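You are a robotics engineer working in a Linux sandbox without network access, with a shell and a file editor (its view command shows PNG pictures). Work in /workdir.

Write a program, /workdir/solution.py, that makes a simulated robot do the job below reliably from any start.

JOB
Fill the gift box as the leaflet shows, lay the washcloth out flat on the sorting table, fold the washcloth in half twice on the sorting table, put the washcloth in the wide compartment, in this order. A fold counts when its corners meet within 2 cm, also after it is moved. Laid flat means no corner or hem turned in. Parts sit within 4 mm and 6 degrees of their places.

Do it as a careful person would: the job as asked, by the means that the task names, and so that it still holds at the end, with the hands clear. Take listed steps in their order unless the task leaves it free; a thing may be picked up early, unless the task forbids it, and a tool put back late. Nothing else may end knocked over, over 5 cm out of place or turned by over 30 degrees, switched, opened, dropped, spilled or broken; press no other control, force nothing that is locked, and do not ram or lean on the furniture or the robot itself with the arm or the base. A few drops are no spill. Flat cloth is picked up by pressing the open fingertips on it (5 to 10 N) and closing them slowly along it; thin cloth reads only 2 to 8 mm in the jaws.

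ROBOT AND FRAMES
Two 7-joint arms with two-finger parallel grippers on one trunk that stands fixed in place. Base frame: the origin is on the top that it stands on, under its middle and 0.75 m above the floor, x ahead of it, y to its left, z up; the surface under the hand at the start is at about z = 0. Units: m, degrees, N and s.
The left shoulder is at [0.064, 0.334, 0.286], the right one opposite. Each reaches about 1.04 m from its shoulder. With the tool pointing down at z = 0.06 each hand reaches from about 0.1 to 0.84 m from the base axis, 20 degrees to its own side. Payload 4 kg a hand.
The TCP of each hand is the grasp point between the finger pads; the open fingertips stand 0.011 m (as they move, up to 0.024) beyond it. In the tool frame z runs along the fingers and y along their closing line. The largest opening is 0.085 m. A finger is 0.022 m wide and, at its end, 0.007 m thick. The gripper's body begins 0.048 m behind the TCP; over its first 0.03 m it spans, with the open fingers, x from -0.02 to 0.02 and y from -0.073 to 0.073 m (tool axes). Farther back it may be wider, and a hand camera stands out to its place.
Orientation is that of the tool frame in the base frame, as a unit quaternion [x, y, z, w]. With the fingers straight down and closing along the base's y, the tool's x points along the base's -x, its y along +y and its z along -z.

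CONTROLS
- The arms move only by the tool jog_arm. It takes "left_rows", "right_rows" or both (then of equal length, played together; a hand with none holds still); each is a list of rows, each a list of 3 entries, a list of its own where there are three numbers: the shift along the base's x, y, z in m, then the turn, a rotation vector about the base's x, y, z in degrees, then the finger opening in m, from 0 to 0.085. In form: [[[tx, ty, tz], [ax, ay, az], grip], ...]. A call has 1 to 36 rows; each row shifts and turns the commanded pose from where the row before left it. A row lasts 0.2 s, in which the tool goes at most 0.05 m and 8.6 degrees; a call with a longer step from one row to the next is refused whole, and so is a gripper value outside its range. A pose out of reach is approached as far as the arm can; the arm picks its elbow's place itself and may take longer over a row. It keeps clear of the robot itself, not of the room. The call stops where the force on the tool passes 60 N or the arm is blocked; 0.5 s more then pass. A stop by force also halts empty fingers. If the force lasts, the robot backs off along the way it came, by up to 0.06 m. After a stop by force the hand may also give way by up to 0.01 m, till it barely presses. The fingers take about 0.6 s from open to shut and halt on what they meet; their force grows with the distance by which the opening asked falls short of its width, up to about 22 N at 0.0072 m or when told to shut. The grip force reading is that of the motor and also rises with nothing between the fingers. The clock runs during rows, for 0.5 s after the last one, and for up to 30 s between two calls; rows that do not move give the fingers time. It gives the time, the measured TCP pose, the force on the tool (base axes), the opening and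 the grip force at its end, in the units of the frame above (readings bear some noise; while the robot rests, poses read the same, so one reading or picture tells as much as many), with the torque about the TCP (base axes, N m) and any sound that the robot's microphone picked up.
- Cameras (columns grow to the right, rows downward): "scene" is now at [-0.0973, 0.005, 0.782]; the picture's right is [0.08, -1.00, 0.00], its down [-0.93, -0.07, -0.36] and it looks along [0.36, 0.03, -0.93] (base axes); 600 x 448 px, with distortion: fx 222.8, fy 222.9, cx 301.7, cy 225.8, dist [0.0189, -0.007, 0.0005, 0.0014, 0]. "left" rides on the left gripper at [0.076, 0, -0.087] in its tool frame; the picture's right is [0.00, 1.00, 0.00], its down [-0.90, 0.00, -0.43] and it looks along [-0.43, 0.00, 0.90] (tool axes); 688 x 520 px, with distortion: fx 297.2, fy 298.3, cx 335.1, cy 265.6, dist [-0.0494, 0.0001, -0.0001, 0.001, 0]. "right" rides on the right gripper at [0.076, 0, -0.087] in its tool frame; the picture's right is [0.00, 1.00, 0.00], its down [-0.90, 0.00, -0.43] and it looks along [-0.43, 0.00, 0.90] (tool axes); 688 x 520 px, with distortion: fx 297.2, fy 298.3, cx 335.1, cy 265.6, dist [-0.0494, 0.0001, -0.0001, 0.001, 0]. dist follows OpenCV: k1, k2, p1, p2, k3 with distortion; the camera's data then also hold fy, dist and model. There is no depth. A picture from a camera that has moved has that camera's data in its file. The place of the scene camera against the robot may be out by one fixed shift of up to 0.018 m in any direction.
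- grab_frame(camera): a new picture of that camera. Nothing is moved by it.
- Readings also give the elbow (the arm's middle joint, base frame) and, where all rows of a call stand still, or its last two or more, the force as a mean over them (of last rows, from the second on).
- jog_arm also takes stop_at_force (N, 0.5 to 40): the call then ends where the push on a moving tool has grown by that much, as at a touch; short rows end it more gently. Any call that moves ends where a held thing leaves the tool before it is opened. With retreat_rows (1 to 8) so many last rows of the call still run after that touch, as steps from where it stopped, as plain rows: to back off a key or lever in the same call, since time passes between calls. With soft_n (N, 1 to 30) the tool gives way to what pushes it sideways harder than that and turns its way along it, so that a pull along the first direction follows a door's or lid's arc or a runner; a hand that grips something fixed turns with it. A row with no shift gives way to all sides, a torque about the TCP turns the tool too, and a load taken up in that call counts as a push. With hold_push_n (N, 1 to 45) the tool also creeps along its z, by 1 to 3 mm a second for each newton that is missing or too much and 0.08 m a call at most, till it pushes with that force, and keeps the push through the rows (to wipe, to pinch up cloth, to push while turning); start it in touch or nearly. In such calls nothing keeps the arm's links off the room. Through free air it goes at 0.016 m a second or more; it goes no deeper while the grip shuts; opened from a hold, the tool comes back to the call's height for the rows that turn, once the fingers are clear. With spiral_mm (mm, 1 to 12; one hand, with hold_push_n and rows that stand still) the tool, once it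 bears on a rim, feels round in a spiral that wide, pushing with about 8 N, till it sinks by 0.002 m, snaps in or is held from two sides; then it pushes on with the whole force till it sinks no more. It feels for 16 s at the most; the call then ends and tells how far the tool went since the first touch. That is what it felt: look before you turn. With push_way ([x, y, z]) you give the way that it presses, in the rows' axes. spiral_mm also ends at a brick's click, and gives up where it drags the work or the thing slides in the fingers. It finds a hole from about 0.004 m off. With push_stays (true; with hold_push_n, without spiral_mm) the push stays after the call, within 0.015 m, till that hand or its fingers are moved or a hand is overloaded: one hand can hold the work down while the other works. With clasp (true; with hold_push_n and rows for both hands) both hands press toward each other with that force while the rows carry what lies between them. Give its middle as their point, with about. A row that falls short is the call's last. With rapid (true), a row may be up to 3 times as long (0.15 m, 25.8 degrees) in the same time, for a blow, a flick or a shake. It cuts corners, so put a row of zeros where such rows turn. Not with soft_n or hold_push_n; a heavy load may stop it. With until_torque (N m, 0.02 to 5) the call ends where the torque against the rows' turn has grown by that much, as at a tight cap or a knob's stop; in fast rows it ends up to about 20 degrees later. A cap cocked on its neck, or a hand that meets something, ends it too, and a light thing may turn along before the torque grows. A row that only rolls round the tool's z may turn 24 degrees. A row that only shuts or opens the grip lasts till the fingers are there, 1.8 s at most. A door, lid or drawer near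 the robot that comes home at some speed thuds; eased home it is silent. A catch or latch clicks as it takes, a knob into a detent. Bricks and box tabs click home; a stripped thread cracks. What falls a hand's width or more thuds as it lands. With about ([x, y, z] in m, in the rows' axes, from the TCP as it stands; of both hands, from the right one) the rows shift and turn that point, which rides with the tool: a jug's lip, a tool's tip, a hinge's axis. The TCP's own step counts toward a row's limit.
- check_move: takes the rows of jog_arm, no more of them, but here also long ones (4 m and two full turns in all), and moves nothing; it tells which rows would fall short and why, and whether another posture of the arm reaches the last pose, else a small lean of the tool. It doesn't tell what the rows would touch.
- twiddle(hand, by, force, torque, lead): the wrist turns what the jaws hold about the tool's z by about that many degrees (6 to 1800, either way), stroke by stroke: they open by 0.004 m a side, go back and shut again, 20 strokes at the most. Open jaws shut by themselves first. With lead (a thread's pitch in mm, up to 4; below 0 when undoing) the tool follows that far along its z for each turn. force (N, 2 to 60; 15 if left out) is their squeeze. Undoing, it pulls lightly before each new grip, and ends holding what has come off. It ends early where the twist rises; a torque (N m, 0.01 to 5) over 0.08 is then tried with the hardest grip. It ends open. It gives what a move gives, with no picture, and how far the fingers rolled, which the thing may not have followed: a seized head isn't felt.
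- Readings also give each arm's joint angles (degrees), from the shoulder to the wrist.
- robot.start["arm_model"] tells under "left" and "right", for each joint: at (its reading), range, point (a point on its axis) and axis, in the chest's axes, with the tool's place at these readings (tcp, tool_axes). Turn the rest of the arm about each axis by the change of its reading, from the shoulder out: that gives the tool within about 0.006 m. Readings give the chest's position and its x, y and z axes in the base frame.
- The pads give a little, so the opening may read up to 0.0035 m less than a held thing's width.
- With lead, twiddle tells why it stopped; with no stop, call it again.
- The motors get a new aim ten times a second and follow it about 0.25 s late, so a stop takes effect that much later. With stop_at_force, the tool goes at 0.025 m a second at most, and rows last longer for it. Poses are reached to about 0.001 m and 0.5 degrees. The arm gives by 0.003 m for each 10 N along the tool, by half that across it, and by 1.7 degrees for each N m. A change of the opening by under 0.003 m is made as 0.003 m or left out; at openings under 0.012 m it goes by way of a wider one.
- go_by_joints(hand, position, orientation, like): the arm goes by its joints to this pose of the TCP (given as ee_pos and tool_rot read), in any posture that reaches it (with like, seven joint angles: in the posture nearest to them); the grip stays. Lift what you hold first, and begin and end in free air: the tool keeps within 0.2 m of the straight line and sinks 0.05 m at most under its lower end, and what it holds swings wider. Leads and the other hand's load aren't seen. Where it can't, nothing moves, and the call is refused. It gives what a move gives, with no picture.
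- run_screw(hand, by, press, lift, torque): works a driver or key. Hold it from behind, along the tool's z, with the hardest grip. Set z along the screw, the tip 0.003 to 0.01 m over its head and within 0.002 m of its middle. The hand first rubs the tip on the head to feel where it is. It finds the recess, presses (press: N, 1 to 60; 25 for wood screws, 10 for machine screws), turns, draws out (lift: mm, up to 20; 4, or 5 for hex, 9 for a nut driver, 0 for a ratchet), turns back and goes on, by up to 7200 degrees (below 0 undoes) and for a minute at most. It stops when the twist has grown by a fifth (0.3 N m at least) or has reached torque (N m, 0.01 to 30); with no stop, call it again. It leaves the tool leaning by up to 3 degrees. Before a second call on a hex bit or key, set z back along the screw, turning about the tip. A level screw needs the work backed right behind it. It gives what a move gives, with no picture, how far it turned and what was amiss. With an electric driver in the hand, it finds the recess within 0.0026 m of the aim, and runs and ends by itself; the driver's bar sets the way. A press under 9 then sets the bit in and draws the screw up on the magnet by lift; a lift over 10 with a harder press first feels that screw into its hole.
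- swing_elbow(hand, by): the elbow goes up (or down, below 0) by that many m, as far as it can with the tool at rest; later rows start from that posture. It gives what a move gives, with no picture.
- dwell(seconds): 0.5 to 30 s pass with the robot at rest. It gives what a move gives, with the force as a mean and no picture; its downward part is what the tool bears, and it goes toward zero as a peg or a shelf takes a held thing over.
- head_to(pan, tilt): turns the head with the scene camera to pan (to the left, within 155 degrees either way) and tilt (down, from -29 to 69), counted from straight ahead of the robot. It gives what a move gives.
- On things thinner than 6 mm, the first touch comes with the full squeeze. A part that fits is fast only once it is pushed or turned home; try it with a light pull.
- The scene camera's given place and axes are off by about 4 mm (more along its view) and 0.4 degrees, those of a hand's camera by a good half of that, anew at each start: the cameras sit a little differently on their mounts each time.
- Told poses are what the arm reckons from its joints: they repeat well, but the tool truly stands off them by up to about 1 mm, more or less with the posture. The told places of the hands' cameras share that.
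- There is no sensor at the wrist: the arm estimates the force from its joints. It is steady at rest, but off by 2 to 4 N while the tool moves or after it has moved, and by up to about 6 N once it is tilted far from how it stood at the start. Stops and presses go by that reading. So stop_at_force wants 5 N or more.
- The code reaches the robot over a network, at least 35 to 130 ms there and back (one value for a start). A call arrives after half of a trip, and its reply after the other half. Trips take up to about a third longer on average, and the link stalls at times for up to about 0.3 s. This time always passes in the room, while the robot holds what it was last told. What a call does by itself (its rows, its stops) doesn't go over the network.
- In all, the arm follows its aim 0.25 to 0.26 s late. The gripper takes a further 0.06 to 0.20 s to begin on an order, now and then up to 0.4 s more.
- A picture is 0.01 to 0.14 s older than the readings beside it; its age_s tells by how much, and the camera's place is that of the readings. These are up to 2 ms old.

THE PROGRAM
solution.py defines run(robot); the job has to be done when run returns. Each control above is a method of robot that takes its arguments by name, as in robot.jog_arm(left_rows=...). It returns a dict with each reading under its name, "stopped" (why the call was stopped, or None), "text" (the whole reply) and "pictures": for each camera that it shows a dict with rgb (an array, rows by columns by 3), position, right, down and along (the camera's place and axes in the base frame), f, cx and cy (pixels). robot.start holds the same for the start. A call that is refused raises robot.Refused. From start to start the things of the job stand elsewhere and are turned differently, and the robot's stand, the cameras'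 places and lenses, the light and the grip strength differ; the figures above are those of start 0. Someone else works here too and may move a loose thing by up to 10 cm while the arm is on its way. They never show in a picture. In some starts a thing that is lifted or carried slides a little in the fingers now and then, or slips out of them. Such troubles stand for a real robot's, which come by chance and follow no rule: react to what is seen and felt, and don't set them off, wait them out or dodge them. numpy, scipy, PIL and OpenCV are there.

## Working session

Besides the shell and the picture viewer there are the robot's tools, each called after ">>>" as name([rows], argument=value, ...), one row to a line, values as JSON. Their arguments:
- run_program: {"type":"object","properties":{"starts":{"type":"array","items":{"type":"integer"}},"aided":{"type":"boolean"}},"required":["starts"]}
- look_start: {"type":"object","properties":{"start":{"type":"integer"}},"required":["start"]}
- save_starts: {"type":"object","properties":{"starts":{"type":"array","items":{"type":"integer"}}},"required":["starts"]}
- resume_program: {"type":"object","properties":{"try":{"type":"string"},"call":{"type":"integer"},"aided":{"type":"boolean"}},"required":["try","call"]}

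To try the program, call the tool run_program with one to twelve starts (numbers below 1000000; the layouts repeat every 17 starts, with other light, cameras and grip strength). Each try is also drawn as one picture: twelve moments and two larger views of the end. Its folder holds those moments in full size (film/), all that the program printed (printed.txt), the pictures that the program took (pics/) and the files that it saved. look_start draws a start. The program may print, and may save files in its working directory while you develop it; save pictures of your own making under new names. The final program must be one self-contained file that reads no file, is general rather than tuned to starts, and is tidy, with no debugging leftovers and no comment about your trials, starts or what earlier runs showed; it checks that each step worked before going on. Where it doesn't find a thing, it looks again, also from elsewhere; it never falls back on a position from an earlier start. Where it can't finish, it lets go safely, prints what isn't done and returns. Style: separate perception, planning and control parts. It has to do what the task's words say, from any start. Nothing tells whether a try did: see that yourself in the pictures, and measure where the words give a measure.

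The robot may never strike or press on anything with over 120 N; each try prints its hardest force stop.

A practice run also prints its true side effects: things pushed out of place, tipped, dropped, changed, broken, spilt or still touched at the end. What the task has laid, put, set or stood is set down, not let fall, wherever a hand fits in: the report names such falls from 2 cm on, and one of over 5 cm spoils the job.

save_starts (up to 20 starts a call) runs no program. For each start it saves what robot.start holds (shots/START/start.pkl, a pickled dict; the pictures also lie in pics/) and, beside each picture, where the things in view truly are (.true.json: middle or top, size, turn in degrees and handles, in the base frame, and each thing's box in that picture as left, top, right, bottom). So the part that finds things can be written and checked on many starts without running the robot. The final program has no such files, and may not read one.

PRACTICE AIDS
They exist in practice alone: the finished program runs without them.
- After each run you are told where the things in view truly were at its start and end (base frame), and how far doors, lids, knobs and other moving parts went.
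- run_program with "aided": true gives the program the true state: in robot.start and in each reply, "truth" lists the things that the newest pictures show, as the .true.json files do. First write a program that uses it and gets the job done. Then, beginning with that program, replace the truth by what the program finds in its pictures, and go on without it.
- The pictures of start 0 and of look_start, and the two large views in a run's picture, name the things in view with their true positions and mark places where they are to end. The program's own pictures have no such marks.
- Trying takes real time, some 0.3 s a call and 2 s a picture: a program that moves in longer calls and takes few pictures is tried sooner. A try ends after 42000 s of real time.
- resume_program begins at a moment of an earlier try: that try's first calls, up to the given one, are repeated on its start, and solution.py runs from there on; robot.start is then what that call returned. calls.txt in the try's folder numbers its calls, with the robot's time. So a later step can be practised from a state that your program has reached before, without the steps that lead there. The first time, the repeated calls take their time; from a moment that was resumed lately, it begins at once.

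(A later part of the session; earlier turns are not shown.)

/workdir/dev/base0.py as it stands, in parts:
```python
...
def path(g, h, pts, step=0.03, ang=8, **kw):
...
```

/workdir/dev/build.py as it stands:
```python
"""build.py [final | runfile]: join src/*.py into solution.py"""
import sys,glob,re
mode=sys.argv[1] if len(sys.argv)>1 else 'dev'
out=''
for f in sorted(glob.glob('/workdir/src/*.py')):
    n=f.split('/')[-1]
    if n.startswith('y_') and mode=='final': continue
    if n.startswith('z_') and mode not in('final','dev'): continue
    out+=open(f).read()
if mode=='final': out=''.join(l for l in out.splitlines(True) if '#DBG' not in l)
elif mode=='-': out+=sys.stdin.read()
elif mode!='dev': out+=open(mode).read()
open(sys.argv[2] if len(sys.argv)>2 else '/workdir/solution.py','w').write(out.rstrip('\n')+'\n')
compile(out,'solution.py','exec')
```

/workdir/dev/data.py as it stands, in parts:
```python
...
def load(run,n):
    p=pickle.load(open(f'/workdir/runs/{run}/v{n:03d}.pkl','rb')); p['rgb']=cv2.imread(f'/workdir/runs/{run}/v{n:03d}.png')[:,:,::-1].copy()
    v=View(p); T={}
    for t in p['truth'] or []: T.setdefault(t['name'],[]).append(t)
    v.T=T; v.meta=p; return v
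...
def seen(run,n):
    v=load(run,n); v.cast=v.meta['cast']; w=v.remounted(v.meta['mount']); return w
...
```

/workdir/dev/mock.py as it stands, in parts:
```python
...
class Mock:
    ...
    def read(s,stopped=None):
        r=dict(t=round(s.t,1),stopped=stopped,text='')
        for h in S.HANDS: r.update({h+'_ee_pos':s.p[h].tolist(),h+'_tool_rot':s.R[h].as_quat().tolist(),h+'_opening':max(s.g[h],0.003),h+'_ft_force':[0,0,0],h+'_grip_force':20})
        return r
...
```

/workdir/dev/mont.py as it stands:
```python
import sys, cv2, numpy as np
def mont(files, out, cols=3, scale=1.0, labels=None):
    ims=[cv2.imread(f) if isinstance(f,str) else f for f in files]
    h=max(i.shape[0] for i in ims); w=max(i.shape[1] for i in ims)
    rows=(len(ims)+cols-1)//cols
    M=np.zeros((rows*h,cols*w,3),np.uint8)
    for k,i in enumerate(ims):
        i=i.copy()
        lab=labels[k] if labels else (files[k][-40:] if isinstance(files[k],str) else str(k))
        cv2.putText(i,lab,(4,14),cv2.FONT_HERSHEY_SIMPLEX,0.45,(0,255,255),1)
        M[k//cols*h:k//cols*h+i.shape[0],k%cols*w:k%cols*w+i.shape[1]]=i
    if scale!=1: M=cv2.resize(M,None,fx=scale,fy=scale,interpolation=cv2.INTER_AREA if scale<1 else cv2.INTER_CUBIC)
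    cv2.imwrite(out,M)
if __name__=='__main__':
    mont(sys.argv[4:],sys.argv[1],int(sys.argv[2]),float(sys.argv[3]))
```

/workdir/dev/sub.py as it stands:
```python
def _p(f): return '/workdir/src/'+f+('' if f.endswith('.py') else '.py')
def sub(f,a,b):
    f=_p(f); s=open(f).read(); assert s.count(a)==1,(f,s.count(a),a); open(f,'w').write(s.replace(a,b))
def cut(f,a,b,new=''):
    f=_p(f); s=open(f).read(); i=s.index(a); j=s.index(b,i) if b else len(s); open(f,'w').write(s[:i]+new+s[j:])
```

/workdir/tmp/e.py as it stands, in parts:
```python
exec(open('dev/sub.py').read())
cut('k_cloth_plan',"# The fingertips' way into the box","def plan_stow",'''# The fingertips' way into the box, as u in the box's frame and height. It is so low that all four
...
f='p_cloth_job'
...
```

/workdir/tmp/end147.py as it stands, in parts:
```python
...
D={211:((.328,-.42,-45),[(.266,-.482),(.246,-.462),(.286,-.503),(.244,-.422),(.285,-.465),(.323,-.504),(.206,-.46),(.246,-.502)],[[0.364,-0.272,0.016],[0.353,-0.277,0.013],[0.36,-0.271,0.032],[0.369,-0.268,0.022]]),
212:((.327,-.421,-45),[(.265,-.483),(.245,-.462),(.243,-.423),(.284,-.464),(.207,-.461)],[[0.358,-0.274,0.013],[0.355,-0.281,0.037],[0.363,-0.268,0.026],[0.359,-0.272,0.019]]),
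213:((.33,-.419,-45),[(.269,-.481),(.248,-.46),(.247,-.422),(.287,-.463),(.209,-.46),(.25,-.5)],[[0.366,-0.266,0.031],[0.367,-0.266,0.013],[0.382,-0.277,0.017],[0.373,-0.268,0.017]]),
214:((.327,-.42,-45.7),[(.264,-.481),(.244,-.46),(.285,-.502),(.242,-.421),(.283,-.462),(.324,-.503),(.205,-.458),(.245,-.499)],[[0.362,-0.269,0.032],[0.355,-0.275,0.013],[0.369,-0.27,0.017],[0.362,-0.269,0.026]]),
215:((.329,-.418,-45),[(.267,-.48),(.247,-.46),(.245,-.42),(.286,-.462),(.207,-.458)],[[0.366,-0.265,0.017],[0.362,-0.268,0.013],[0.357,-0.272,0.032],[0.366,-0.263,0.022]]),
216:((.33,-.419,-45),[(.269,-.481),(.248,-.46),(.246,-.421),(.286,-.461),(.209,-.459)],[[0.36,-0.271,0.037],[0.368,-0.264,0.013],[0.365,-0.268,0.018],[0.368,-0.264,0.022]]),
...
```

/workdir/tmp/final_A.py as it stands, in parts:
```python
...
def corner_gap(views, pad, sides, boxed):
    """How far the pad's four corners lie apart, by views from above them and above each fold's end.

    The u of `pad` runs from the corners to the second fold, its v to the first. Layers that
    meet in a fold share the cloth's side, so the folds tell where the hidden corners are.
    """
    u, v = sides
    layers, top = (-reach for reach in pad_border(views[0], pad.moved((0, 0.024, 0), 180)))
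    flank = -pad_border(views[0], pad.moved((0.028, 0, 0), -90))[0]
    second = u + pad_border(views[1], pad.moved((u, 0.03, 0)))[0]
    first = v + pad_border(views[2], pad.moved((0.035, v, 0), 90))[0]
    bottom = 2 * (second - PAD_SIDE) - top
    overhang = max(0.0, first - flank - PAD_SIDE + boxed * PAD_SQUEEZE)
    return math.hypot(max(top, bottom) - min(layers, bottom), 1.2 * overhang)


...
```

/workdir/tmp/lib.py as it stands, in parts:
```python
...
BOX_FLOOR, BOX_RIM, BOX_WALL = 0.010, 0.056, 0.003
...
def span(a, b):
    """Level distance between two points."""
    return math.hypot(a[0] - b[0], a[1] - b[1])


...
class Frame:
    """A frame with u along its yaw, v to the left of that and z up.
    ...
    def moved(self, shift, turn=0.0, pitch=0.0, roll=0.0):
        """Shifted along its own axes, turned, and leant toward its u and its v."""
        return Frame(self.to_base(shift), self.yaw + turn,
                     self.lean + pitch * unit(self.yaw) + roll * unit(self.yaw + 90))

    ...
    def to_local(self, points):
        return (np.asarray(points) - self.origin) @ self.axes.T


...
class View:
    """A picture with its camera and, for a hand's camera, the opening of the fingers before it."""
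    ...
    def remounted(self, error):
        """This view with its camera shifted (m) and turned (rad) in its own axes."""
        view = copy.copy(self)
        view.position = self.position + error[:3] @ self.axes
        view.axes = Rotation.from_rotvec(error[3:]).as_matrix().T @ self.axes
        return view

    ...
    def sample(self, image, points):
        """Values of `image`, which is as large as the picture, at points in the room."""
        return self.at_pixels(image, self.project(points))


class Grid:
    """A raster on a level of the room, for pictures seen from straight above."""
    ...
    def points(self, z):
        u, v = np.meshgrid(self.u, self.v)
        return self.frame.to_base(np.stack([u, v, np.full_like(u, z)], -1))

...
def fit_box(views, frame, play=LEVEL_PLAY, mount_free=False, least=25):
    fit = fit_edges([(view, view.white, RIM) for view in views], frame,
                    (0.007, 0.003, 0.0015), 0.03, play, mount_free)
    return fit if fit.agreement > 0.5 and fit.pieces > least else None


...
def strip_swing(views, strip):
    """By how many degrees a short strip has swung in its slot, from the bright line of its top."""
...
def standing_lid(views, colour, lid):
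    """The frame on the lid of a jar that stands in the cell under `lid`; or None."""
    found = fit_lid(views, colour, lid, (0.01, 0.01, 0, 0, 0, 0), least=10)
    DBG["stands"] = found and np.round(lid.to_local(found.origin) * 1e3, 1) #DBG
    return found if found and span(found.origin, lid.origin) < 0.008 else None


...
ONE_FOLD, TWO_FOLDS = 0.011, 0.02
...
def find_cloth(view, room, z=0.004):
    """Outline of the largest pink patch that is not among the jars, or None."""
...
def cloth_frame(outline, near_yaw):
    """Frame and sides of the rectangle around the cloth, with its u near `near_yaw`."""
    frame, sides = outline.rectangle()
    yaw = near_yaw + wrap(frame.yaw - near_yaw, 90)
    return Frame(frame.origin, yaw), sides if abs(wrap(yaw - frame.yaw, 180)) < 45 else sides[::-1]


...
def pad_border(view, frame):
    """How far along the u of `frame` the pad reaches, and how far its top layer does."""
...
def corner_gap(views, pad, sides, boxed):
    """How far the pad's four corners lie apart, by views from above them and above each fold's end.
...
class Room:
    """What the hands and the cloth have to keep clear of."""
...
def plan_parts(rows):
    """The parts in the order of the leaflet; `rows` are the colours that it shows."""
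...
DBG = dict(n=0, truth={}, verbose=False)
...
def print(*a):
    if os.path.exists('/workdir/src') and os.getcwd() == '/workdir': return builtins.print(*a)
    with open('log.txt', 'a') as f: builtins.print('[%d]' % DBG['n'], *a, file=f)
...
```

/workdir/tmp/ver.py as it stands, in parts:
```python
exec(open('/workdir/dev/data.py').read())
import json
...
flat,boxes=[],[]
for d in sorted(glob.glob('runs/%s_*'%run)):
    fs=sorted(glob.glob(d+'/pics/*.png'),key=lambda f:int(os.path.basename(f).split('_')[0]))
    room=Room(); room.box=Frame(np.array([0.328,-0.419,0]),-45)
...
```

View /workdir/tmp/a.png

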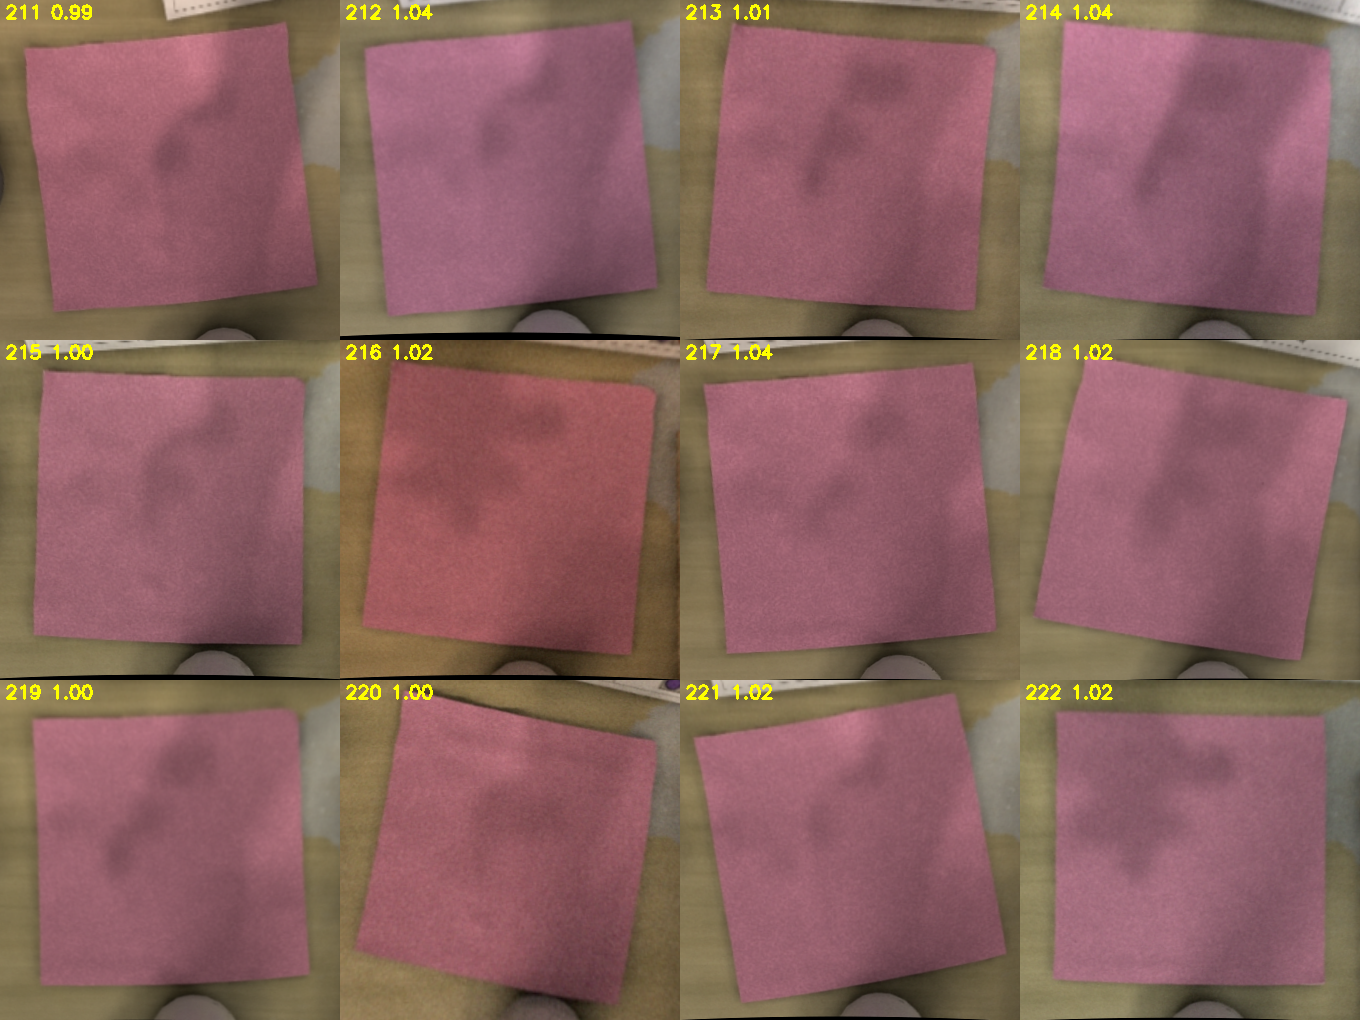

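View /workdir/tmp/b.png

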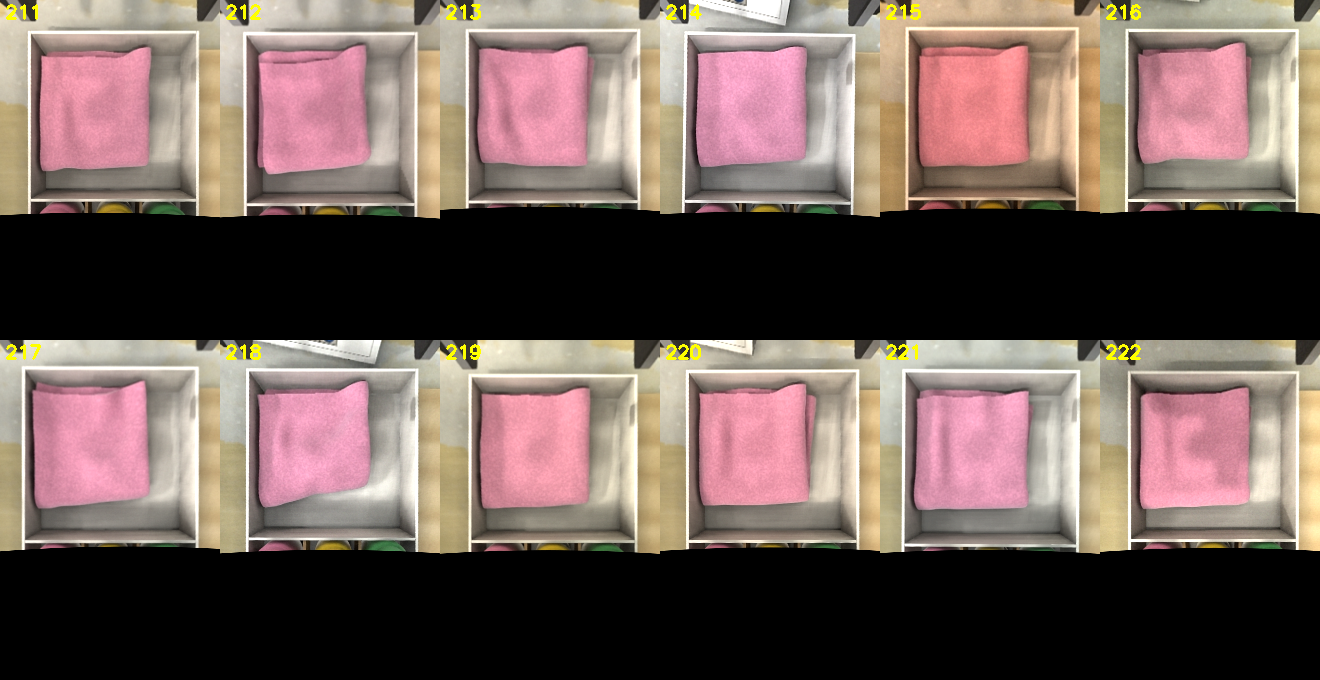

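```bash
cd /workdir && cat > tmp/ver2.py <<'E'
exec(open('/workdir/dev/data.py').read())
import json
run=sys.argv[1]
def pic(f):
    p=json.load(open(f[:-4]+'.json')); p['rgb']=cv2.imread(f)[:,:,::-1].copy(); return p
boxes=[]
for d in sorted(glob.glob('runs/%s_*'%run)):
    fs=sorted(glob.glob(d+'/pics/*.png'),key=lambda f:int(os.path.basename(f).split('_')[0]))
    k=next(i for i in range(20,len(fs)) if 'left' in fs[i]); V=[View(pic(f)) for f in fs[k-2:k]]
    box=Frame(np.array([0.328,-0.419,0]),-45)
    fit=fit_box(V,box,mount_free=True); V=[v.remounted(fit.mount) for v in V]; box=fit.frame
    g=Grid(box,(-0.11,0.11),(-0.16,-0.015),0.00066); v=V[1]; im=v.sample(v.rgb,g.points(0.06))[::-1,:,::-1]
    im=cv2.convertScaleAbs(im,alpha=140/np.median(im.max(2))); cv2.putText(im,d[-3:],(5,18),0,0.6,(0,0,255),2); boxes.append(im)
    out=[]
    for part in plan_parts([['pink','yellow','green'],['purple','orange','blue']])[1:]:
        goal=part.goal(box)
        if part.colour:
            lid=standing_lid(V,part.colour,goal); out.append(lid and round(1e3*span(lid.origin,goal.origin),1))
        else: out.append('%d deg'%strip_swing(V,goal))
    builtins.print(d[-3:],out)
def grid(ims,n):
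    ims=ims+[np.zeros_like(ims[0])]*(-len(ims)%n); return np.vstack([np.hstack(ims[i:i+n]) for i in range(0,len(ims),n)])
cv2.imwrite('tmp/b.png',grid(boxes,4))
E
python3 tmp/ver2.py 147; cat runs/147_start220/printed.txt | head; grep -il "fell\|fall\|drop" runs/147_*/printed.txt
```

```text
211 ['0 deg', '0 deg', 0.6, 1.5, 2.4, 0.4, 2.1, 0.2]
212 ['0 deg', '0 deg', 0.9, 1.0, 1.1, 0.8, 0.7, 3.0]
213 ['0 deg', '0 deg', 0.9, 1.4, 1.2, 0.8, 0.1, 2.0]
214 ['0 deg', '0 deg', 1.5, 1.2, 0.7, 1.2, 1.6, 1.9]
215 ['0 deg', '0 deg', None, 1.4, 2.0, None, 0.3, 1.7]
216 ['1 deg', '0 deg', 0.7, 2.0, 2.0, 0.7, 0.6, 0.9]
217 ['0 deg', '0 deg', 0.6, 0.3, 1.3, 0.9, 1.9, 0.7]
218 ['0 deg', '-1 deg', 1.0, 1.5, 2.2, 0.2, 1.2, 2.7]
219 ['0 deg', '0 deg', 1.4, 0.4, 0.6, 0.4, 2.0, 0.7]
220 ['1 deg', '1 deg', 0.7, 1.1, 0.8, 0.3, 1.8, 0.7]
221 ['0 deg', '0 deg', 1.1, 1.0, 2.5, 1.4, 0.6, 0.1]
222 ['2 deg', '0 deg', 1.5, 1.2, 1.1, 0.7, 0.4, 1.0]
Done: the box is filled and the folded washcloth lies in its wide compartment.
runs/147_start212/printed.txt
runs/147_start214/printed.txt
```

View /workdir/tmp/b.png

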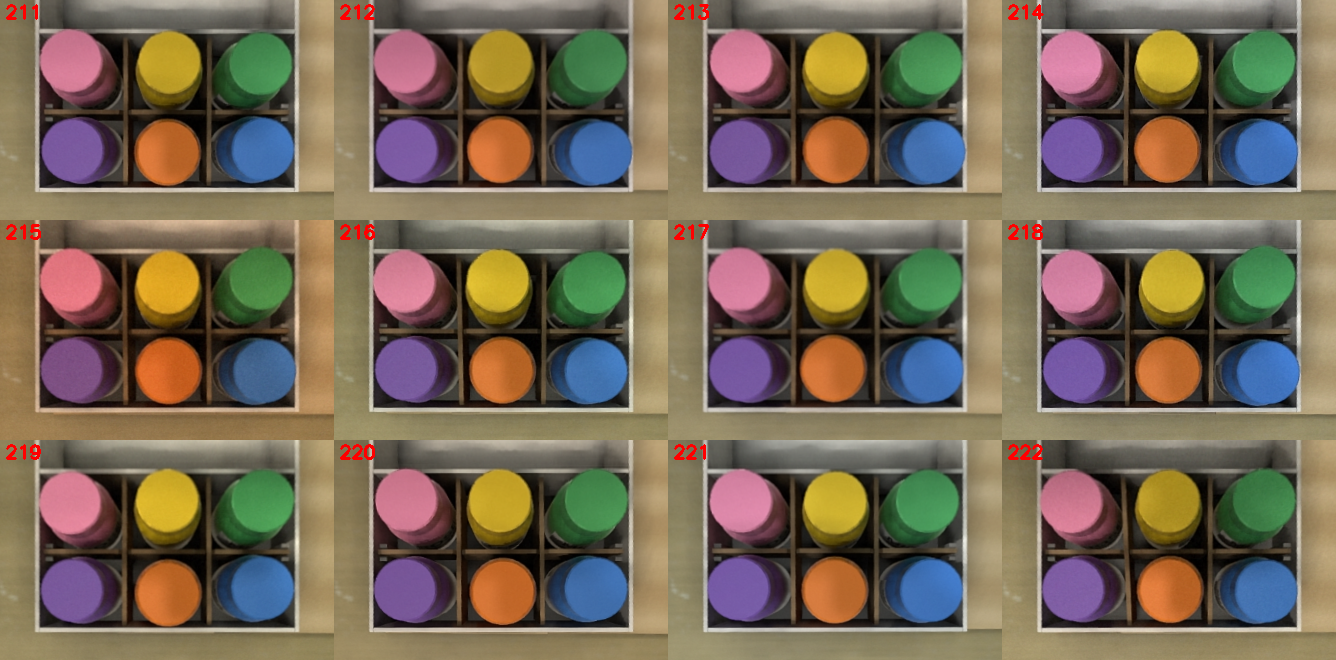

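```bash
cd /workdir && cat tmp/gapfit.py | head -50; grep -n "DBG" src/h_cloth_seen.py; grep -H "GAP" runs/1[34][0-9]_*/log.txt | sed 's/runs.//; s/.log.txt//' | tr -s ' ' | cut -c1-150 | grep right
```

```text
import glob,re,numpy as np
rows=[]
for f in sorted(glob.glob('runs/*/log.txt')):
    if int(f.split('/')[1][:3])<120: continue
    for l in open(f):
        m=re.search(r'GAP (\w+) (\d+) true (\d+) \[(.*?)\] u \[(.*?)\] v \[(.*?)\]',l)
        if m and len(m.group(4).split())==6:
            rows.append((f.split('/')[1],m.group(1),int(m.group(3)),*[np.array(m.group(k).split(),float) for k in (4,5,6)]))
for hand in ('right','left'):
    print(hand)
    for r,h,t,g,u,v in sorted([r for r in rows if r[1]==hand],key=lambda r:r[2]):
        layers,top,bottom,second,flank,first=g
        U=max(top,bottom)-min(layers,bottom); x=first-flank-131
        print(r,'true',t,'U %.1f (%.0f) x %.1f (%.0f)'%(U,np.ptp(u),x,np.ptp(v)),'est %.1f'%np.hypot(U,1.2*max(0,x)),'alt %.1f'%np.hypot(U,2*max(0,x+(1.5 if hand=='right' else -2.5))))
163:    DBG["border"] = light #DBG
180:    DBG["gap"] = np.array([layers, top, bottom, second, flank, first]) #DBG
136_start191:[100] GAP right 15 true 15 [ 1.2 9.5 16.3 143.9 10. 140.8] u [18. 7. 3. 10.] v [16. 13. 12. 16.]
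136_start192:[117] GAP right 12 true 17 [ -0.5 11.5 9.8 141.6 9. 137.8] u [17. 14. -0. 11.] v [11. 11. 12. 11.]
136_start193:[169] GAP right 15 true 18 [ 5.5 20.5 9.8 146.2 13.5 143.7] u [14. 11. 7. 25.] v [17. 16. 16. 14.]
136_start194:[88] GAP right 15 true 16 [ 3. 18. 15.8 147.9 8. 138.3] u [20. 13. 4. 19.] v [10. 12. 12. 10.]
136_start195:[92] GAP right 15 true 13 [ 3. 13.5 17.5 146.5 9. 141. ] u [14. 5. 4. 13.] v [12. 21. 15. 12.]
136_start196:[98] GAP right 15 true 22 [ 2. 16. 4.2 141.1 5.5 141.2] u [ 6. 4. 6. 16.] v [11. 26. 7. 7.]
136_start197:[103] GAP right 17 true 17 [ 2. 18.5 6.8 143.7 6.5 140.9] u [11. 15. 4. 19.] v [ 9. 7. 17. 12.]
136_start198:[88] GAP right 12 true 9 [ 4. 15.5 13.5 145.5 12. 142.4] u [12. 7. 5. 14.] v [15. 16. 15. 14.]
136_start199:[86] GAP right 16 true 16 [ 2. 18. 11.2 145.6 7.5 138.6] u [10. 6. 3. 19.] v [ 9. 14. 9. 8.]
136_start200:[96] GAP right 11 true 16 [ 2.5 7. 13.7 141.4 14. 138.2] u [22. 12. 8. 5.] v [15. 23. 16. 17.]
143_start190:[113] GAP right 11 true 12 [ 3.5 14. 11.1 143.5 5. 134.7] u [15. 6. 5. 15.] v [ 5. 8. 5. 13.]
143_start201:[104] GAP right 20 true 27 [ 1.5 9. 18.9 145. 8. 142.2] u [23. 5. 2. 9.] v [ 9. 29. 14. 10.]
143_start201:[134] GAP right 14 true 15 [ -1. 12.5 5.4 140. 13. 139.2] u [11. 14. -0. 14.] v [15. 15. 18. 14.]
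143_start202:[190] GAP right 17 true 14 [ 2. 12. 16.8 145.4 10. 143.1] u [17. 14. 4. 11.] v [15. 14. 13. 17.]
143_start203:[89] GAP right 15 true 9 [ 3.5 11.5 17.1 145.3 9. 140.6] u [13. 6. 6. 12.] v [13. 16. 12. 19.]
143_start204:[108] GAP right 17 true 18 [ 3.5 15.5 20.2 148.8 8.5 133.8] u [22. 10. 4. 15.] v [10. 15. 12. 10.]
143_start205:[112] GAP right 15 true 15 [ 2.5 16.5 10.3 144.4 7.7 137.8] u [10. 6. 7. 18.] v [11. 9. 9. 16.]
143_start206:[85] GAP right 14 true 10 [ 2.5 13.5 14. 144.8 8.5 140.4] u [12. 4. 3. 13.] v [14. 16. 11. 10.]
143_start208:[205] GAP right 16 true 13 [ 0.5 16. 14.9 146.5 12. 137.8] u [14. 7. 5. 17.] v [14. 14. 14. 13.]
143_start209:[97] GAP right 6 true 4 [ 8.5 13. 7. 141. 12. 136.8] u [11. 11. 9. 13.] v [14. 15. 14. 13.]
143_start210:[111] GAP right 16 true 17 [ 1.5 17.5 2.4 140.9 10.5 134.8] u [ 6. 15. 3. 20.] v [13. 12. 13. 12.]
```

```bash
cd /workdir && cat > tmp/gapset.py <<'E'
exec(open('/workdir/dev/data.py').read())
import json,re
exec(open('/workdir/tmp/end147.py').read().split('G=np')[0])
def pic(f):
    p=json.load(open(f[:-4]+'.json')); p['rgb']=cv2.imread(f)[:,:,::-1].copy(); return p
def cases():
    out=[]
    for f in sorted(glob.glob('runs/1[2-4]*/g*.pkl')):
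        o,yaw,sides,C,hand=pickle.load(open(f,'rb')); run=f.split('/')[1]; n=int(f[-7:-4])
        if int(run[:3])<125: continue
        try: V=[seen(run,k) for k in (n-2,n-1,n)]
        except Exception: continue
        out.append((run+':%d'%n,hand,V,Frame(o,yaw),sides,C[np.argsort(C[:,2])]))
    for s,(b,_,C) in D.items():
        d='runs/147_start%d'%s
        fs=sorted(glob.glob(d+'/pics/*right.png'),key=lambda f:int(os.path.basename(f).split('_')[0]))
        V=[View(pic(f)) for f in fs[:4]]; box=Frame(np.array([0.328,-0.419,0]),-45)
        m=fit_box(V,box,mount_free=True).mount
        V=[View(pic(f)).remounted(m) for f in fs[-4:]]; room=Room(); room.box=fit_box(V[:1],box,least=18).frame
        o=find_cloth(V[0],room,BOX_FLOOR+0.014); middle,sides=cloth_frame(o,room.box.yaw-90)
        pad=middle.moved((*(-sides/2),BOX_FLOOR+TWO_FOLDS-0.002)); C=pad.to_local(C)*1e3
        out.append((d[5:],'right',V[1:],pad,sides,C[np.argsort(C[:,2])]))
    return out
E
cat > tmp/g2.py <<'E'
exec(open('/workdir/tmp/gapset.py').read())
ims=[]
for name,hand,V,pad,sides,C in sorted(cases(),key=lambda c:np.ptp(c[5][:,1])):
    if hand!='right': continue
    g=corner_gap(V,pad,sides,True)*1e3; layers,top,bottom,second,flank,first=DBG['gap']*1e3; u,v=sides
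    f2=[(v+np.array(pad_border(V[2],pad.moved((a,v,0),90))))*1e3 for a in (0.02,0.035,0.06,0.1)]
    builtins.print('%-18s true %4.1f est %4.1f | u %4.1f U %4.1f | v %4.1f'%(name,np.linalg.norm((C[:,None]-C)[...,:2],axis=2).max(),g,np.ptp(C[:,0]),max(top,bottom)-min(layers,bottom),np.ptp(C[:,1])),C[:,1].round(),'flank %.0f'%flank,'x',np.array([f[0] for f in f2])-flank-131,'w',np.array([f[0]-f[1] for f in f2]))
    gr=Grid(pad,(-0.01,0.15),(0.1,0.165),0.0005); im=V[2].sample(V[2].rgb,gr.points(0))[::-1,:,::-1]; im=cv2.convertScaleAbs(im,alpha=170/np.median(im.max(2))); cv2.putText(im,'%s v%.0f'%(name[9:],np.ptp(C[:,1])),(5,15),0,0.5,(0,0,0),1); ims.append(im[:130,:320])
ims+= [np.zeros_like(ims[0])]*(-len(ims)%4)
cv2.imwrite('tmp/a.png',np.vstack([np.hstack(ims[i:i+4]) for i in range(0,len(ims),4)]))
E
python3 tmp/g2.py
```

```text
143_start208:205   true 12.7 est 15.5 | u 12.7 U 15.5 | v  1.0 [14. 14. 14. 13.] flank 12 x [-4.2 -5.2 -6.7 -6.7] w [9.5 8.8 7.5 7. ]
143_start210:111   true 17.0 est 16.0 | u 17.0 U 16.0 | v  1.2 [13. 12. 13. 12.] flank 10 x [-5.2 -6.7 -6.7 -7.2] w [2.5 1.  1.5 2.5]
136_start194:88    true 15.6 est 15.8 | u 15.6 U 15.0 | v  1.4 [10. 12. 12. 10.] flank 8 x [-6.2 -0.7 -1.7 -2.7] w [3.  7.  6.  4.5]
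147_start215       true 12.7 est 14.6 | u 12.7 U 13.5 | v  1.6 [ 9. 10.  9.  8.] flank 7 x [ 0.  -0.5 -1.  -2.5] w [11.8 10.5 11.   9. ]
147_start216       true 10.6 est 16.8 | u 10.6 U 15.8 | v  1.7 [13. 13. 13. 11.] flank 10 x [ 0.5 -0.3 -4.5 -7. ] w [13.  10.3  6.   3.5]
136_start192:117   true 17.0 est 12.5 | u 16.9 U 12.0 | v  1.7 [11. 11. 12. 11.] flank 9 x [-1.2 -2.2 -3.2 -5.2] w [2.2 1.  1.5 2.3]
143_start209:97    true  4.5 est  6.0 | u  4.2 U  6.0 | v  2.2 [14. 15. 14. 13.] flank 12 x [-5.2 -6.2 -8.2 -7.2] w [7.8 5.2 2.  1. ]
136_start198:88    true  9.2 est 12.7 | u  9.1 U 11.5 | v  2.5 [15. 16. 15. 14.] flank 12 x [-2.8 -0.6 -2.3 -3.8] w [8.  9.5 8.5 9. ]
147_start222       true 10.8 est 13.6 | u 10.5 U 12.0 | v  2.5 [16. 16. 17. 14.] flank 11 x [-4.6  0.4 -4.1 -6.6] w [1.5 6.  2.  2. ]
125_start184:126   true 14.9 est 12.0 | u 14.7 U 12.0 | v  2.6 [18. 19. 20. 18.] flank 15 x [ -6.4  -7.4 -11.9 -11.4] w [4.  3.5 0.5 1.5]
136_start193:169   true 17.7 est 15.8 | u 17.6 U 15.0 | v  2.8 [17. 16. 16. 14.] flank 13 x [-10.3  -0.8  -3.3  -3.8] w [ 2.5 11.  10.  10. ]
125_start181:113   true 12.7 est 15.3 | u 12.7 U 12.5 | v  2.8 [11. 13. 10. 10.] flank 6 x [ 2.9  2.4 -1.3 -2.8] w [8.8 6.8 4.3 5.5]
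147_start212       true 15.3 est 16.5 | u 15.1 U 16.5 | v  2.9 [20. 20. 20. 23.] flank 16 x [-6.7 -7.7 -7.7 -7.5] w [3.  3.  6.  5.2]
143_start201:134   true 15.0 est 13.5 | u 14.7 U 13.5 | v  3.5 [15. 18. 15. 14.] flank 13 x [-5.3 -4.8 -6.8 -8.3] w [1.  2.  1.  2.2]
125_start182:189   true 12.0 est 15.9 | u 12.0 U 14.5 | v  3.6 [14. 12. 11. 10.] flank 10 x [-4.3  0.4 -2.1 -3.1] w [5.5 9.  8.5 8. ]
136_start191:100   true 15.3 est 16.1 | u 14.8 U 15.0 | v  3.7 [16. 13. 12. 16.] flank 10 x [ 0.8 -0.2 -4.2 -5.2] w [7.  6.8 1.  2. ]
147_start217       true 13.6 est 14.5 | u 13.3 U 14.5 | v  3.8 [14. 18. 16. 14.] flank 11 x [-7.1 -6.6 -6.6 -6.1] w [1. 1. 1. 2.]
143_start202:190   true 13.6 est 17.1 | u 13.4 U 14.8 | v  4.2 [15. 14. 13. 17.] flank 10 x [ 0.1  2.1  0.1 -3.9] w [7.8 9.5 9.  6. ]
125_start179:85    true 18.6 est 21.9 | u 18.2 U 21.1 | v  4.5 [20. 21. 18. 16.] flank 15 x [-1.2 -0.2 -4.2 -8.7] w [8.5 9.  6.  3. ]
125_start187:106   true 12.1 est 13.1 | u 12.0 U 12.0 | v  4.6 [15. 18. 15. 14.] flank 10 x [-0.2 -0.7 -3.4 -5.7] w [7.5 6.8 5.2 3.2]
125_start170:84    true  8.5 est 14.3 | u  8.5 U 14.2 | v  4.7 [14. 19. 15. 14.] flank 13 x [-6.2 -3.7 -6.2 -7.7] w [4.  6.  5.  4.5]
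147_start221       true 13.0 est 16.7 | u 12.7 U 14.0 | v  5.0 [10. 14.  9.  9.] flank 7 x [ 3.8  2.6 -0.7 -3.7] w [10.   8.2  6.   5. ]
143_start204:108   true 17.8 est 16.7 | u 17.7 U 16.7 | v  5.1 [10. 15. 12. 10.] flank 8 x [-4.7 -5.7 -6.2 -3.7] w [3.5 3.  3.5 6.5]
143_start206:85    true 10.4 est 13.6 | u  9.9 U 11.5 | v  5.1 [14. 16. 11. 10.] flank 8 x [-9.1  0.9 -0.6 -4.1] w [ 3.5 13.  11.   6.5]
147_start211       true 18.4 est 13.8 | u 17.5 U 13.8 | v  5.6 [12. 17. 18. 13.] flank 12 x [-6.1 -6.1 -8.8 -8.6] w [1.8 3.  1.8 3. ]
136_start199:86    true 16.3 est 17.1 | u 16.3 U 16.0 | v  5.6 [ 9. 14.  9.  8.] flank 7 x [ 0.6  0.1 -0.9 -1.9] w [11.5  8.   6.5  5.2]
125_start188:102   true 14.9 est 11.3 | u 13.6 U 11.2 | v  6.3 [ 6. 12.  6.  6.] flank 5 x [-3.  -4.  -4.5 -3. ] w [3.5 2.5 3.5 3.8]
125_start178:87    true 23.3 est 18.0 | u 22.5 U 17.7 | v  6.7 [11. 17. 13. 14.] flank 10 x [-0.8 -2.3 -4.3 -5.3] w [6.  5.5 5.5 5.8]
147_start218       true 18.4 est 11.5 | u 17.1 U 11.5 | v  6.9 [18. 21. 24. 17.] flank 15 x [ -5.1  -6.3 -11.1 -10.6] w [2.8 2.2 1.  1. ]
143_start205:112   true 14.6 est 14.8 | u 12.8 U 14.0 | v  7.0 [11.  9.  9. 16.] flank 8 x [ 1.  -1.  -2.5 -3. ] w [11.   8.5  7.5  8.5]
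147_start214       true 14.9 est  9.3 | u 12.9 U  9.3 | v  7.3 [16. 23. 17. 17.] flank 13 x [-2.5 -4.5 -6.  -5.8] w [5.5 4.  3.  4.2]
143_start203:89    true  9.2 est 15.2 | u  6.5 U 13.6 | v  7.5 [13. 16. 12. 19.] flank 9 x [-2.4  0.6 -3.4 -7.4] w [6.  9.5 6.5 6. ]
143_start190:113   true 12.2 est 11.4 | u  9.4 U 10.5 | v  7.8 [ 5.  8.  5. 13.] flank 5 x [-0.3 -1.3 -2.3 -2.3] w [1.5 2.  2.5 2. ]
136_start200:96    true 16.3 est 11.2 | u 16.2 U 11.2 | v  7.8 [15. 16. 23. 17.] flank 14 x [-5.8 -6.8 -7.3 -8.3] w [6.  4.  3.  4.5]
147_start219       true 16.4 est 13.3 | u 16.2 U 13.3 | v  8.2 [ 9. 17. 11. 10.] flank 8 x [-4.5 -4.8 -5.8 -5. ] w [4.3 2.8 2.8 4.3]
136_start195:92    true 13.0 est 16.1 | u  9.8 U 14.5 | v  8.8 [12. 21. 15. 12.] flank 9 x [ 1.7  1.  -1.3 -3.8] w [12.  10.8  7.   3.5]
125_start185:85    true 12.0 est 14.2 | u  9.9 U 12.8 | v  9.2 [11. 20. 14. 11.] flank 10 x [ 0.5  0.  -3.2 -5. ] w [13.  12.5  9.2  6.5]
136_start197:103   true 16.6 est 19.3 | u 15.8 U 16.5 | v  9.3 [ 9.  7. 17. 12.] flank 6 x [2.6 3.4 2.4 0.4] w [4.2 2.5 4.2 3.5]
125_start180:108   true 12.6 est 13.6 | u 11.4 U 10.2 | v 11.2 [12. 17.  6.  7.] flank 6 x [-2.5  2.5  1.  -1. ] w [ 8.5 13.5 12.  10. ]
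125_start186:83    true 14.6 est 14.1 | u  7.1 U 12.5 | v 13.1 [14. 27. 14. 14.] flank 12 x [ 1.   0.5 -3.  -6. ] w [18.5 15.5 11.8  7.5]
125_start183:93    true 47.2 est 15.4 | u 43.6 U 14.1 | v 18.3 [30. 14. 12. 12.] flank 10 x [ 0.5  0.  -0.5 -1.5] w [12.  10.5 11.  10.5]
136_start196:98    true 21.6 est 18.2 | u 11.3 U 14.0 | v 18.4 [11. 26.  7.  7.] flank 5 x [5.7 4.7 2.2 0.7] w [18.  15.5 13.5 12.5]
147_start213       true 19.4 est 12.9 | u  4.0 U  7.5 | v 19.0 [ 8. 27. 14.  8.] flank 5 x [4.8 3.8 1.8 0.3] w [15.  12.5 11.   8. ]
147_start220       true 20.1 est 15.3 | u  7.0 U  9.5 | v 19.2 [10. 26. 11.  7.] flank 6 x [ 5.5  5.   2.  -0.5] w [18.  17.5 14.2 10.5]
143_start201:104   true 27.0 est 20.0 | u 20.5 U 17.4 | v 19.9 [29. 14.  9. 10.] flank 8 x [-4.3  3.2 -2.5 -5.8] w [ 2.5 10.   6.2  6. ]
```

View /workdir/tmp/a.png

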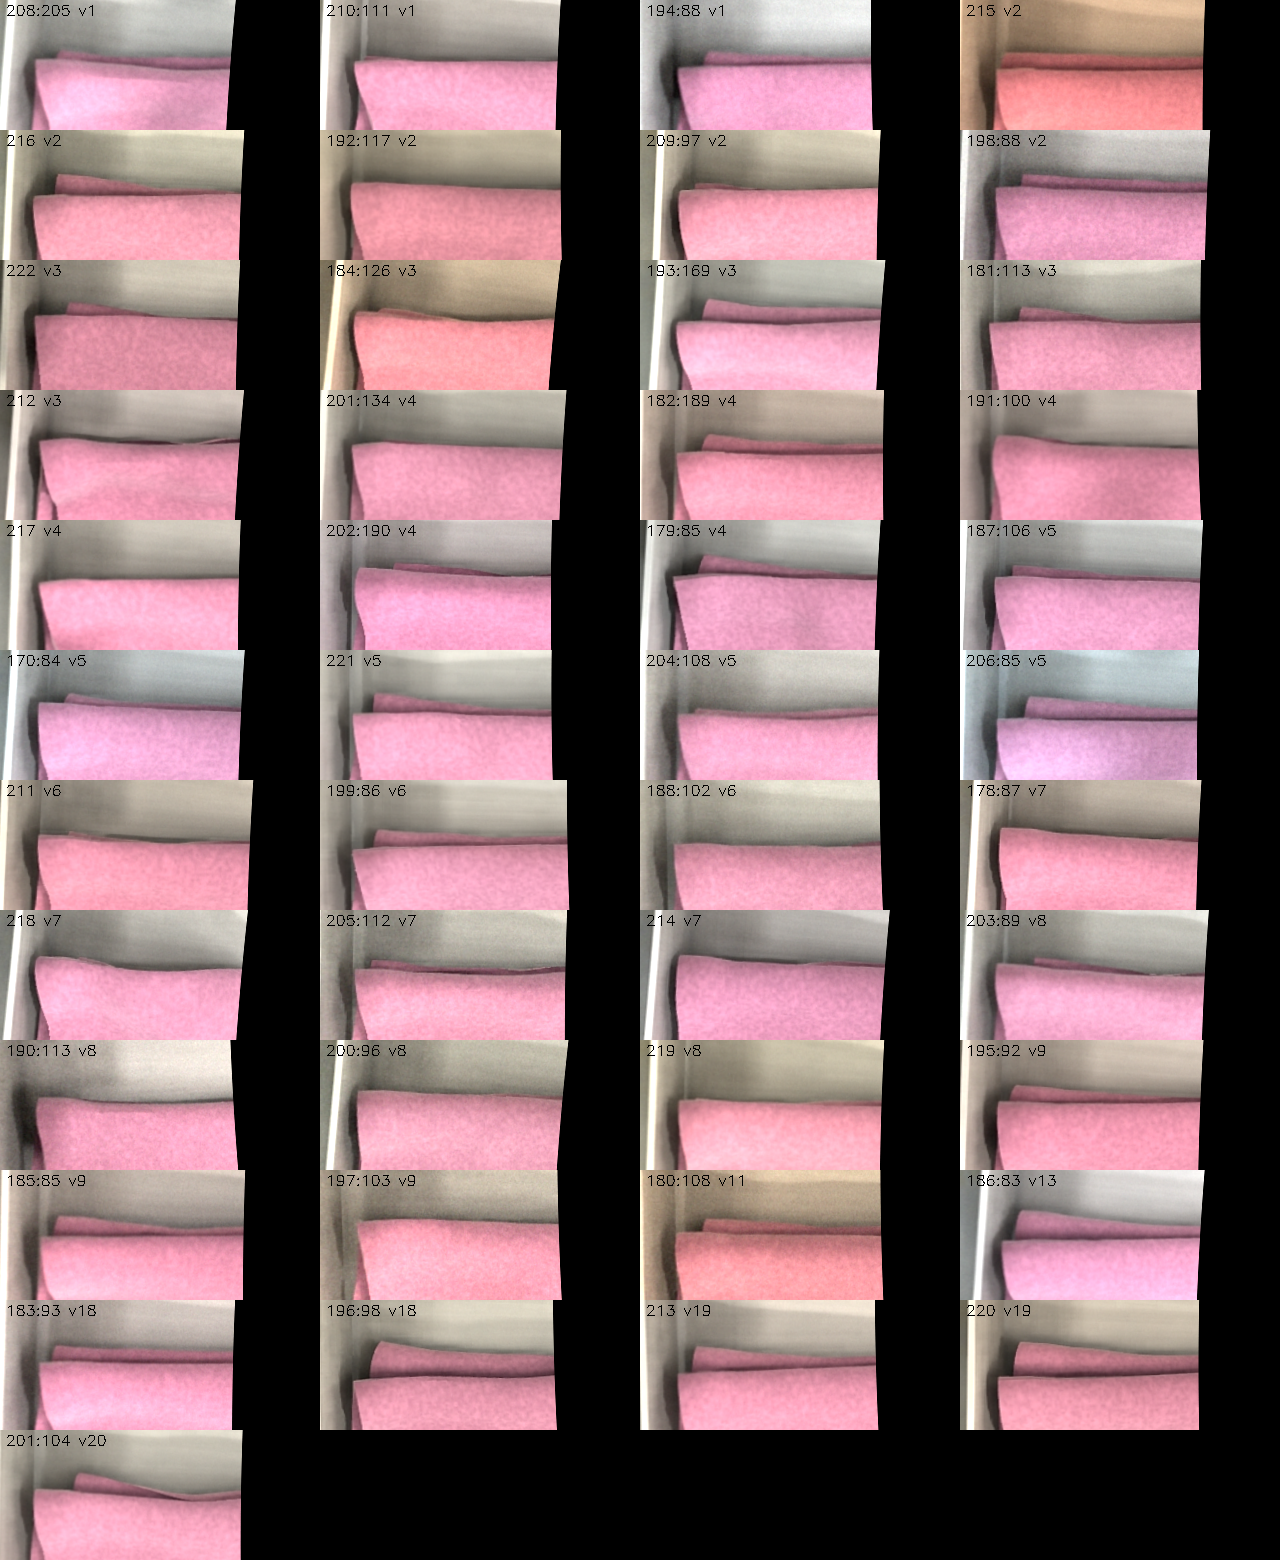

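```bash
cd /workdir && python3 - <<'E'
exec(open('dev/sub.py').read())
sub('h_cloth_seen','''    return math.hypot(max(top, bottom) - min(layers, bottom), 1.2 * overhang)''','''    stagger = max(top, bottom) - min(layers, bottom)
    return max(math.hypot(stagger, 1.2 * overhang), math.hypot(stagger / 2, 2 * overhang))''')
sub('h_cloth_seen','''    meet in a fold share the cloth's side, so the folds tell where the hidden corners are.
''','''    meet in a fold share the cloth's side, so the folds tell where the hidden corners are:
    a fold that stands out draws an inner corner back by twice as much.
''')
E
cat > tmp/g3.py <<'E'
exec(open('/workdir/tmp/gapset.py').read())
R={'left':[],'right':[]}
for name,hand,V,pad,sides,C in cases():
    g=corner_gap(V,pad,sides,hand=='right')*1e3; layers,top,bottom,second,flank,first=DBG['gap']*1e3
    old=np.hypot(max(top,bottom)-min(layers,bottom),1.2*max(0,first-flank-131+5*(hand=='right')))
    R[hand].append((name,np.linalg.norm((C[:,None]-C)[...,:2],axis=2).max(),old,g))
for hand,lim in (('left',18.5),('right',17.5)):
    A=np.array([r[1:] for r in R[hand]])
    for k in (1,2): builtins.print(hand,'old' if k==1 else 'new',len(A),'accepted',(A[:,k]<=lim).sum(),'worst accepted',np.sort(A[A[:,k]<=lim,0])[-6:])
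E
python3 tmp/g3.py; python3 dev/build.py final; python3 tmp/unused.py; diff tmp/final_A.py solution.py; cp solution.py tmp/final_B.py
```

```text
left old 40 accepted 34 worst accepted [17.5 18.4 18.4 18.4 19.1 19.7]
left new 40 accepted 31 worst accepted [17.5 18.4 18.4 18.4 19.1 19.7]
right old 45 accepted 40 worst accepted [17.8 18.4 18.4 19.4 20.1 47.2]
right new 45 accepted 38 worst accepted [17.  17.7 17.8 18.4 18.4 47.2]
unused def run 2656
1030c1030,1031
<     meet in a fold share the cloth's side, so the folds tell where the hidden corners are.
---
>     meet in a fold share the cloth's side, so the folds tell where the hidden corners are:
>     a fold that stands out draws an inner corner back by twice as much.
1039c1040,1041
<     return math.hypot(max(top, bottom) - min(layers, bottom), 1.2 * overhang)
---
>     stagger = max(top, bottom) - min(layers, bottom)
>     return max(math.hypot(stagger, 1.2 * overhang), math.hypot(stagger / 2, 2 * overhang))
```

```bash
cd /workdir && python3 - <<'E'
exec(open('dev/sub.py').read())
sub('h_cloth_seen','''math.hypot(stagger / 2, 2 * overhang))''','''boxed * math.hypot(stagger / 2, 2 * overhang))''')
sub('h_cloth_seen','''    a fold that stands out draws an inner corner back by twice as much.''','''    against the box's wall, a fold that stands out has drawn an inner corner back twice as far.''')
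E
python3 tmp/g3.py; python3 dev/build.py final; python3 tmp/unused.py; diff tmp/final_A.py solution.py; cp solution.py tmp/final_B.py; md5sum solution.py
```

```text
left old 40 accepted 34 worst accepted [17.5 18.4 18.4 18.4 19.1 19.7]
left new 40 accepted 34 worst accepted [17.5 18.4 18.4 18.4 19.1 19.7]
right old 45 accepted 40 worst accepted [17.8 18.4 18.4 19.4 20.1 47.2]
right new 45 accepted 38 worst accepted [17.  17.7 17.8 18.4 18.4 47.2]
unused def run 2656
1030c1030,1031
<     meet in a fold share the cloth's side, so the folds tell where the hidden corners are.
---
>     meet in a fold share the cloth's side, so the folds tell where the hidden corners are:
>     against the box's wall, a fold that stands out has drawn an inner corner back twice as far.
1039c1040,1041
<     return math.hypot(max(top, bottom) - min(layers, bottom), 1.2 * overhang)
---
>     stagger = max(top, bottom) - min(layers, bottom)
>     return max(math.hypot(stagger, 1.2 * overhang), boxed * math.hypot(stagger / 2, 2 * overhang))
16ce2e2b60c168d7a3063b7e3ca03ff5  solution.py
```

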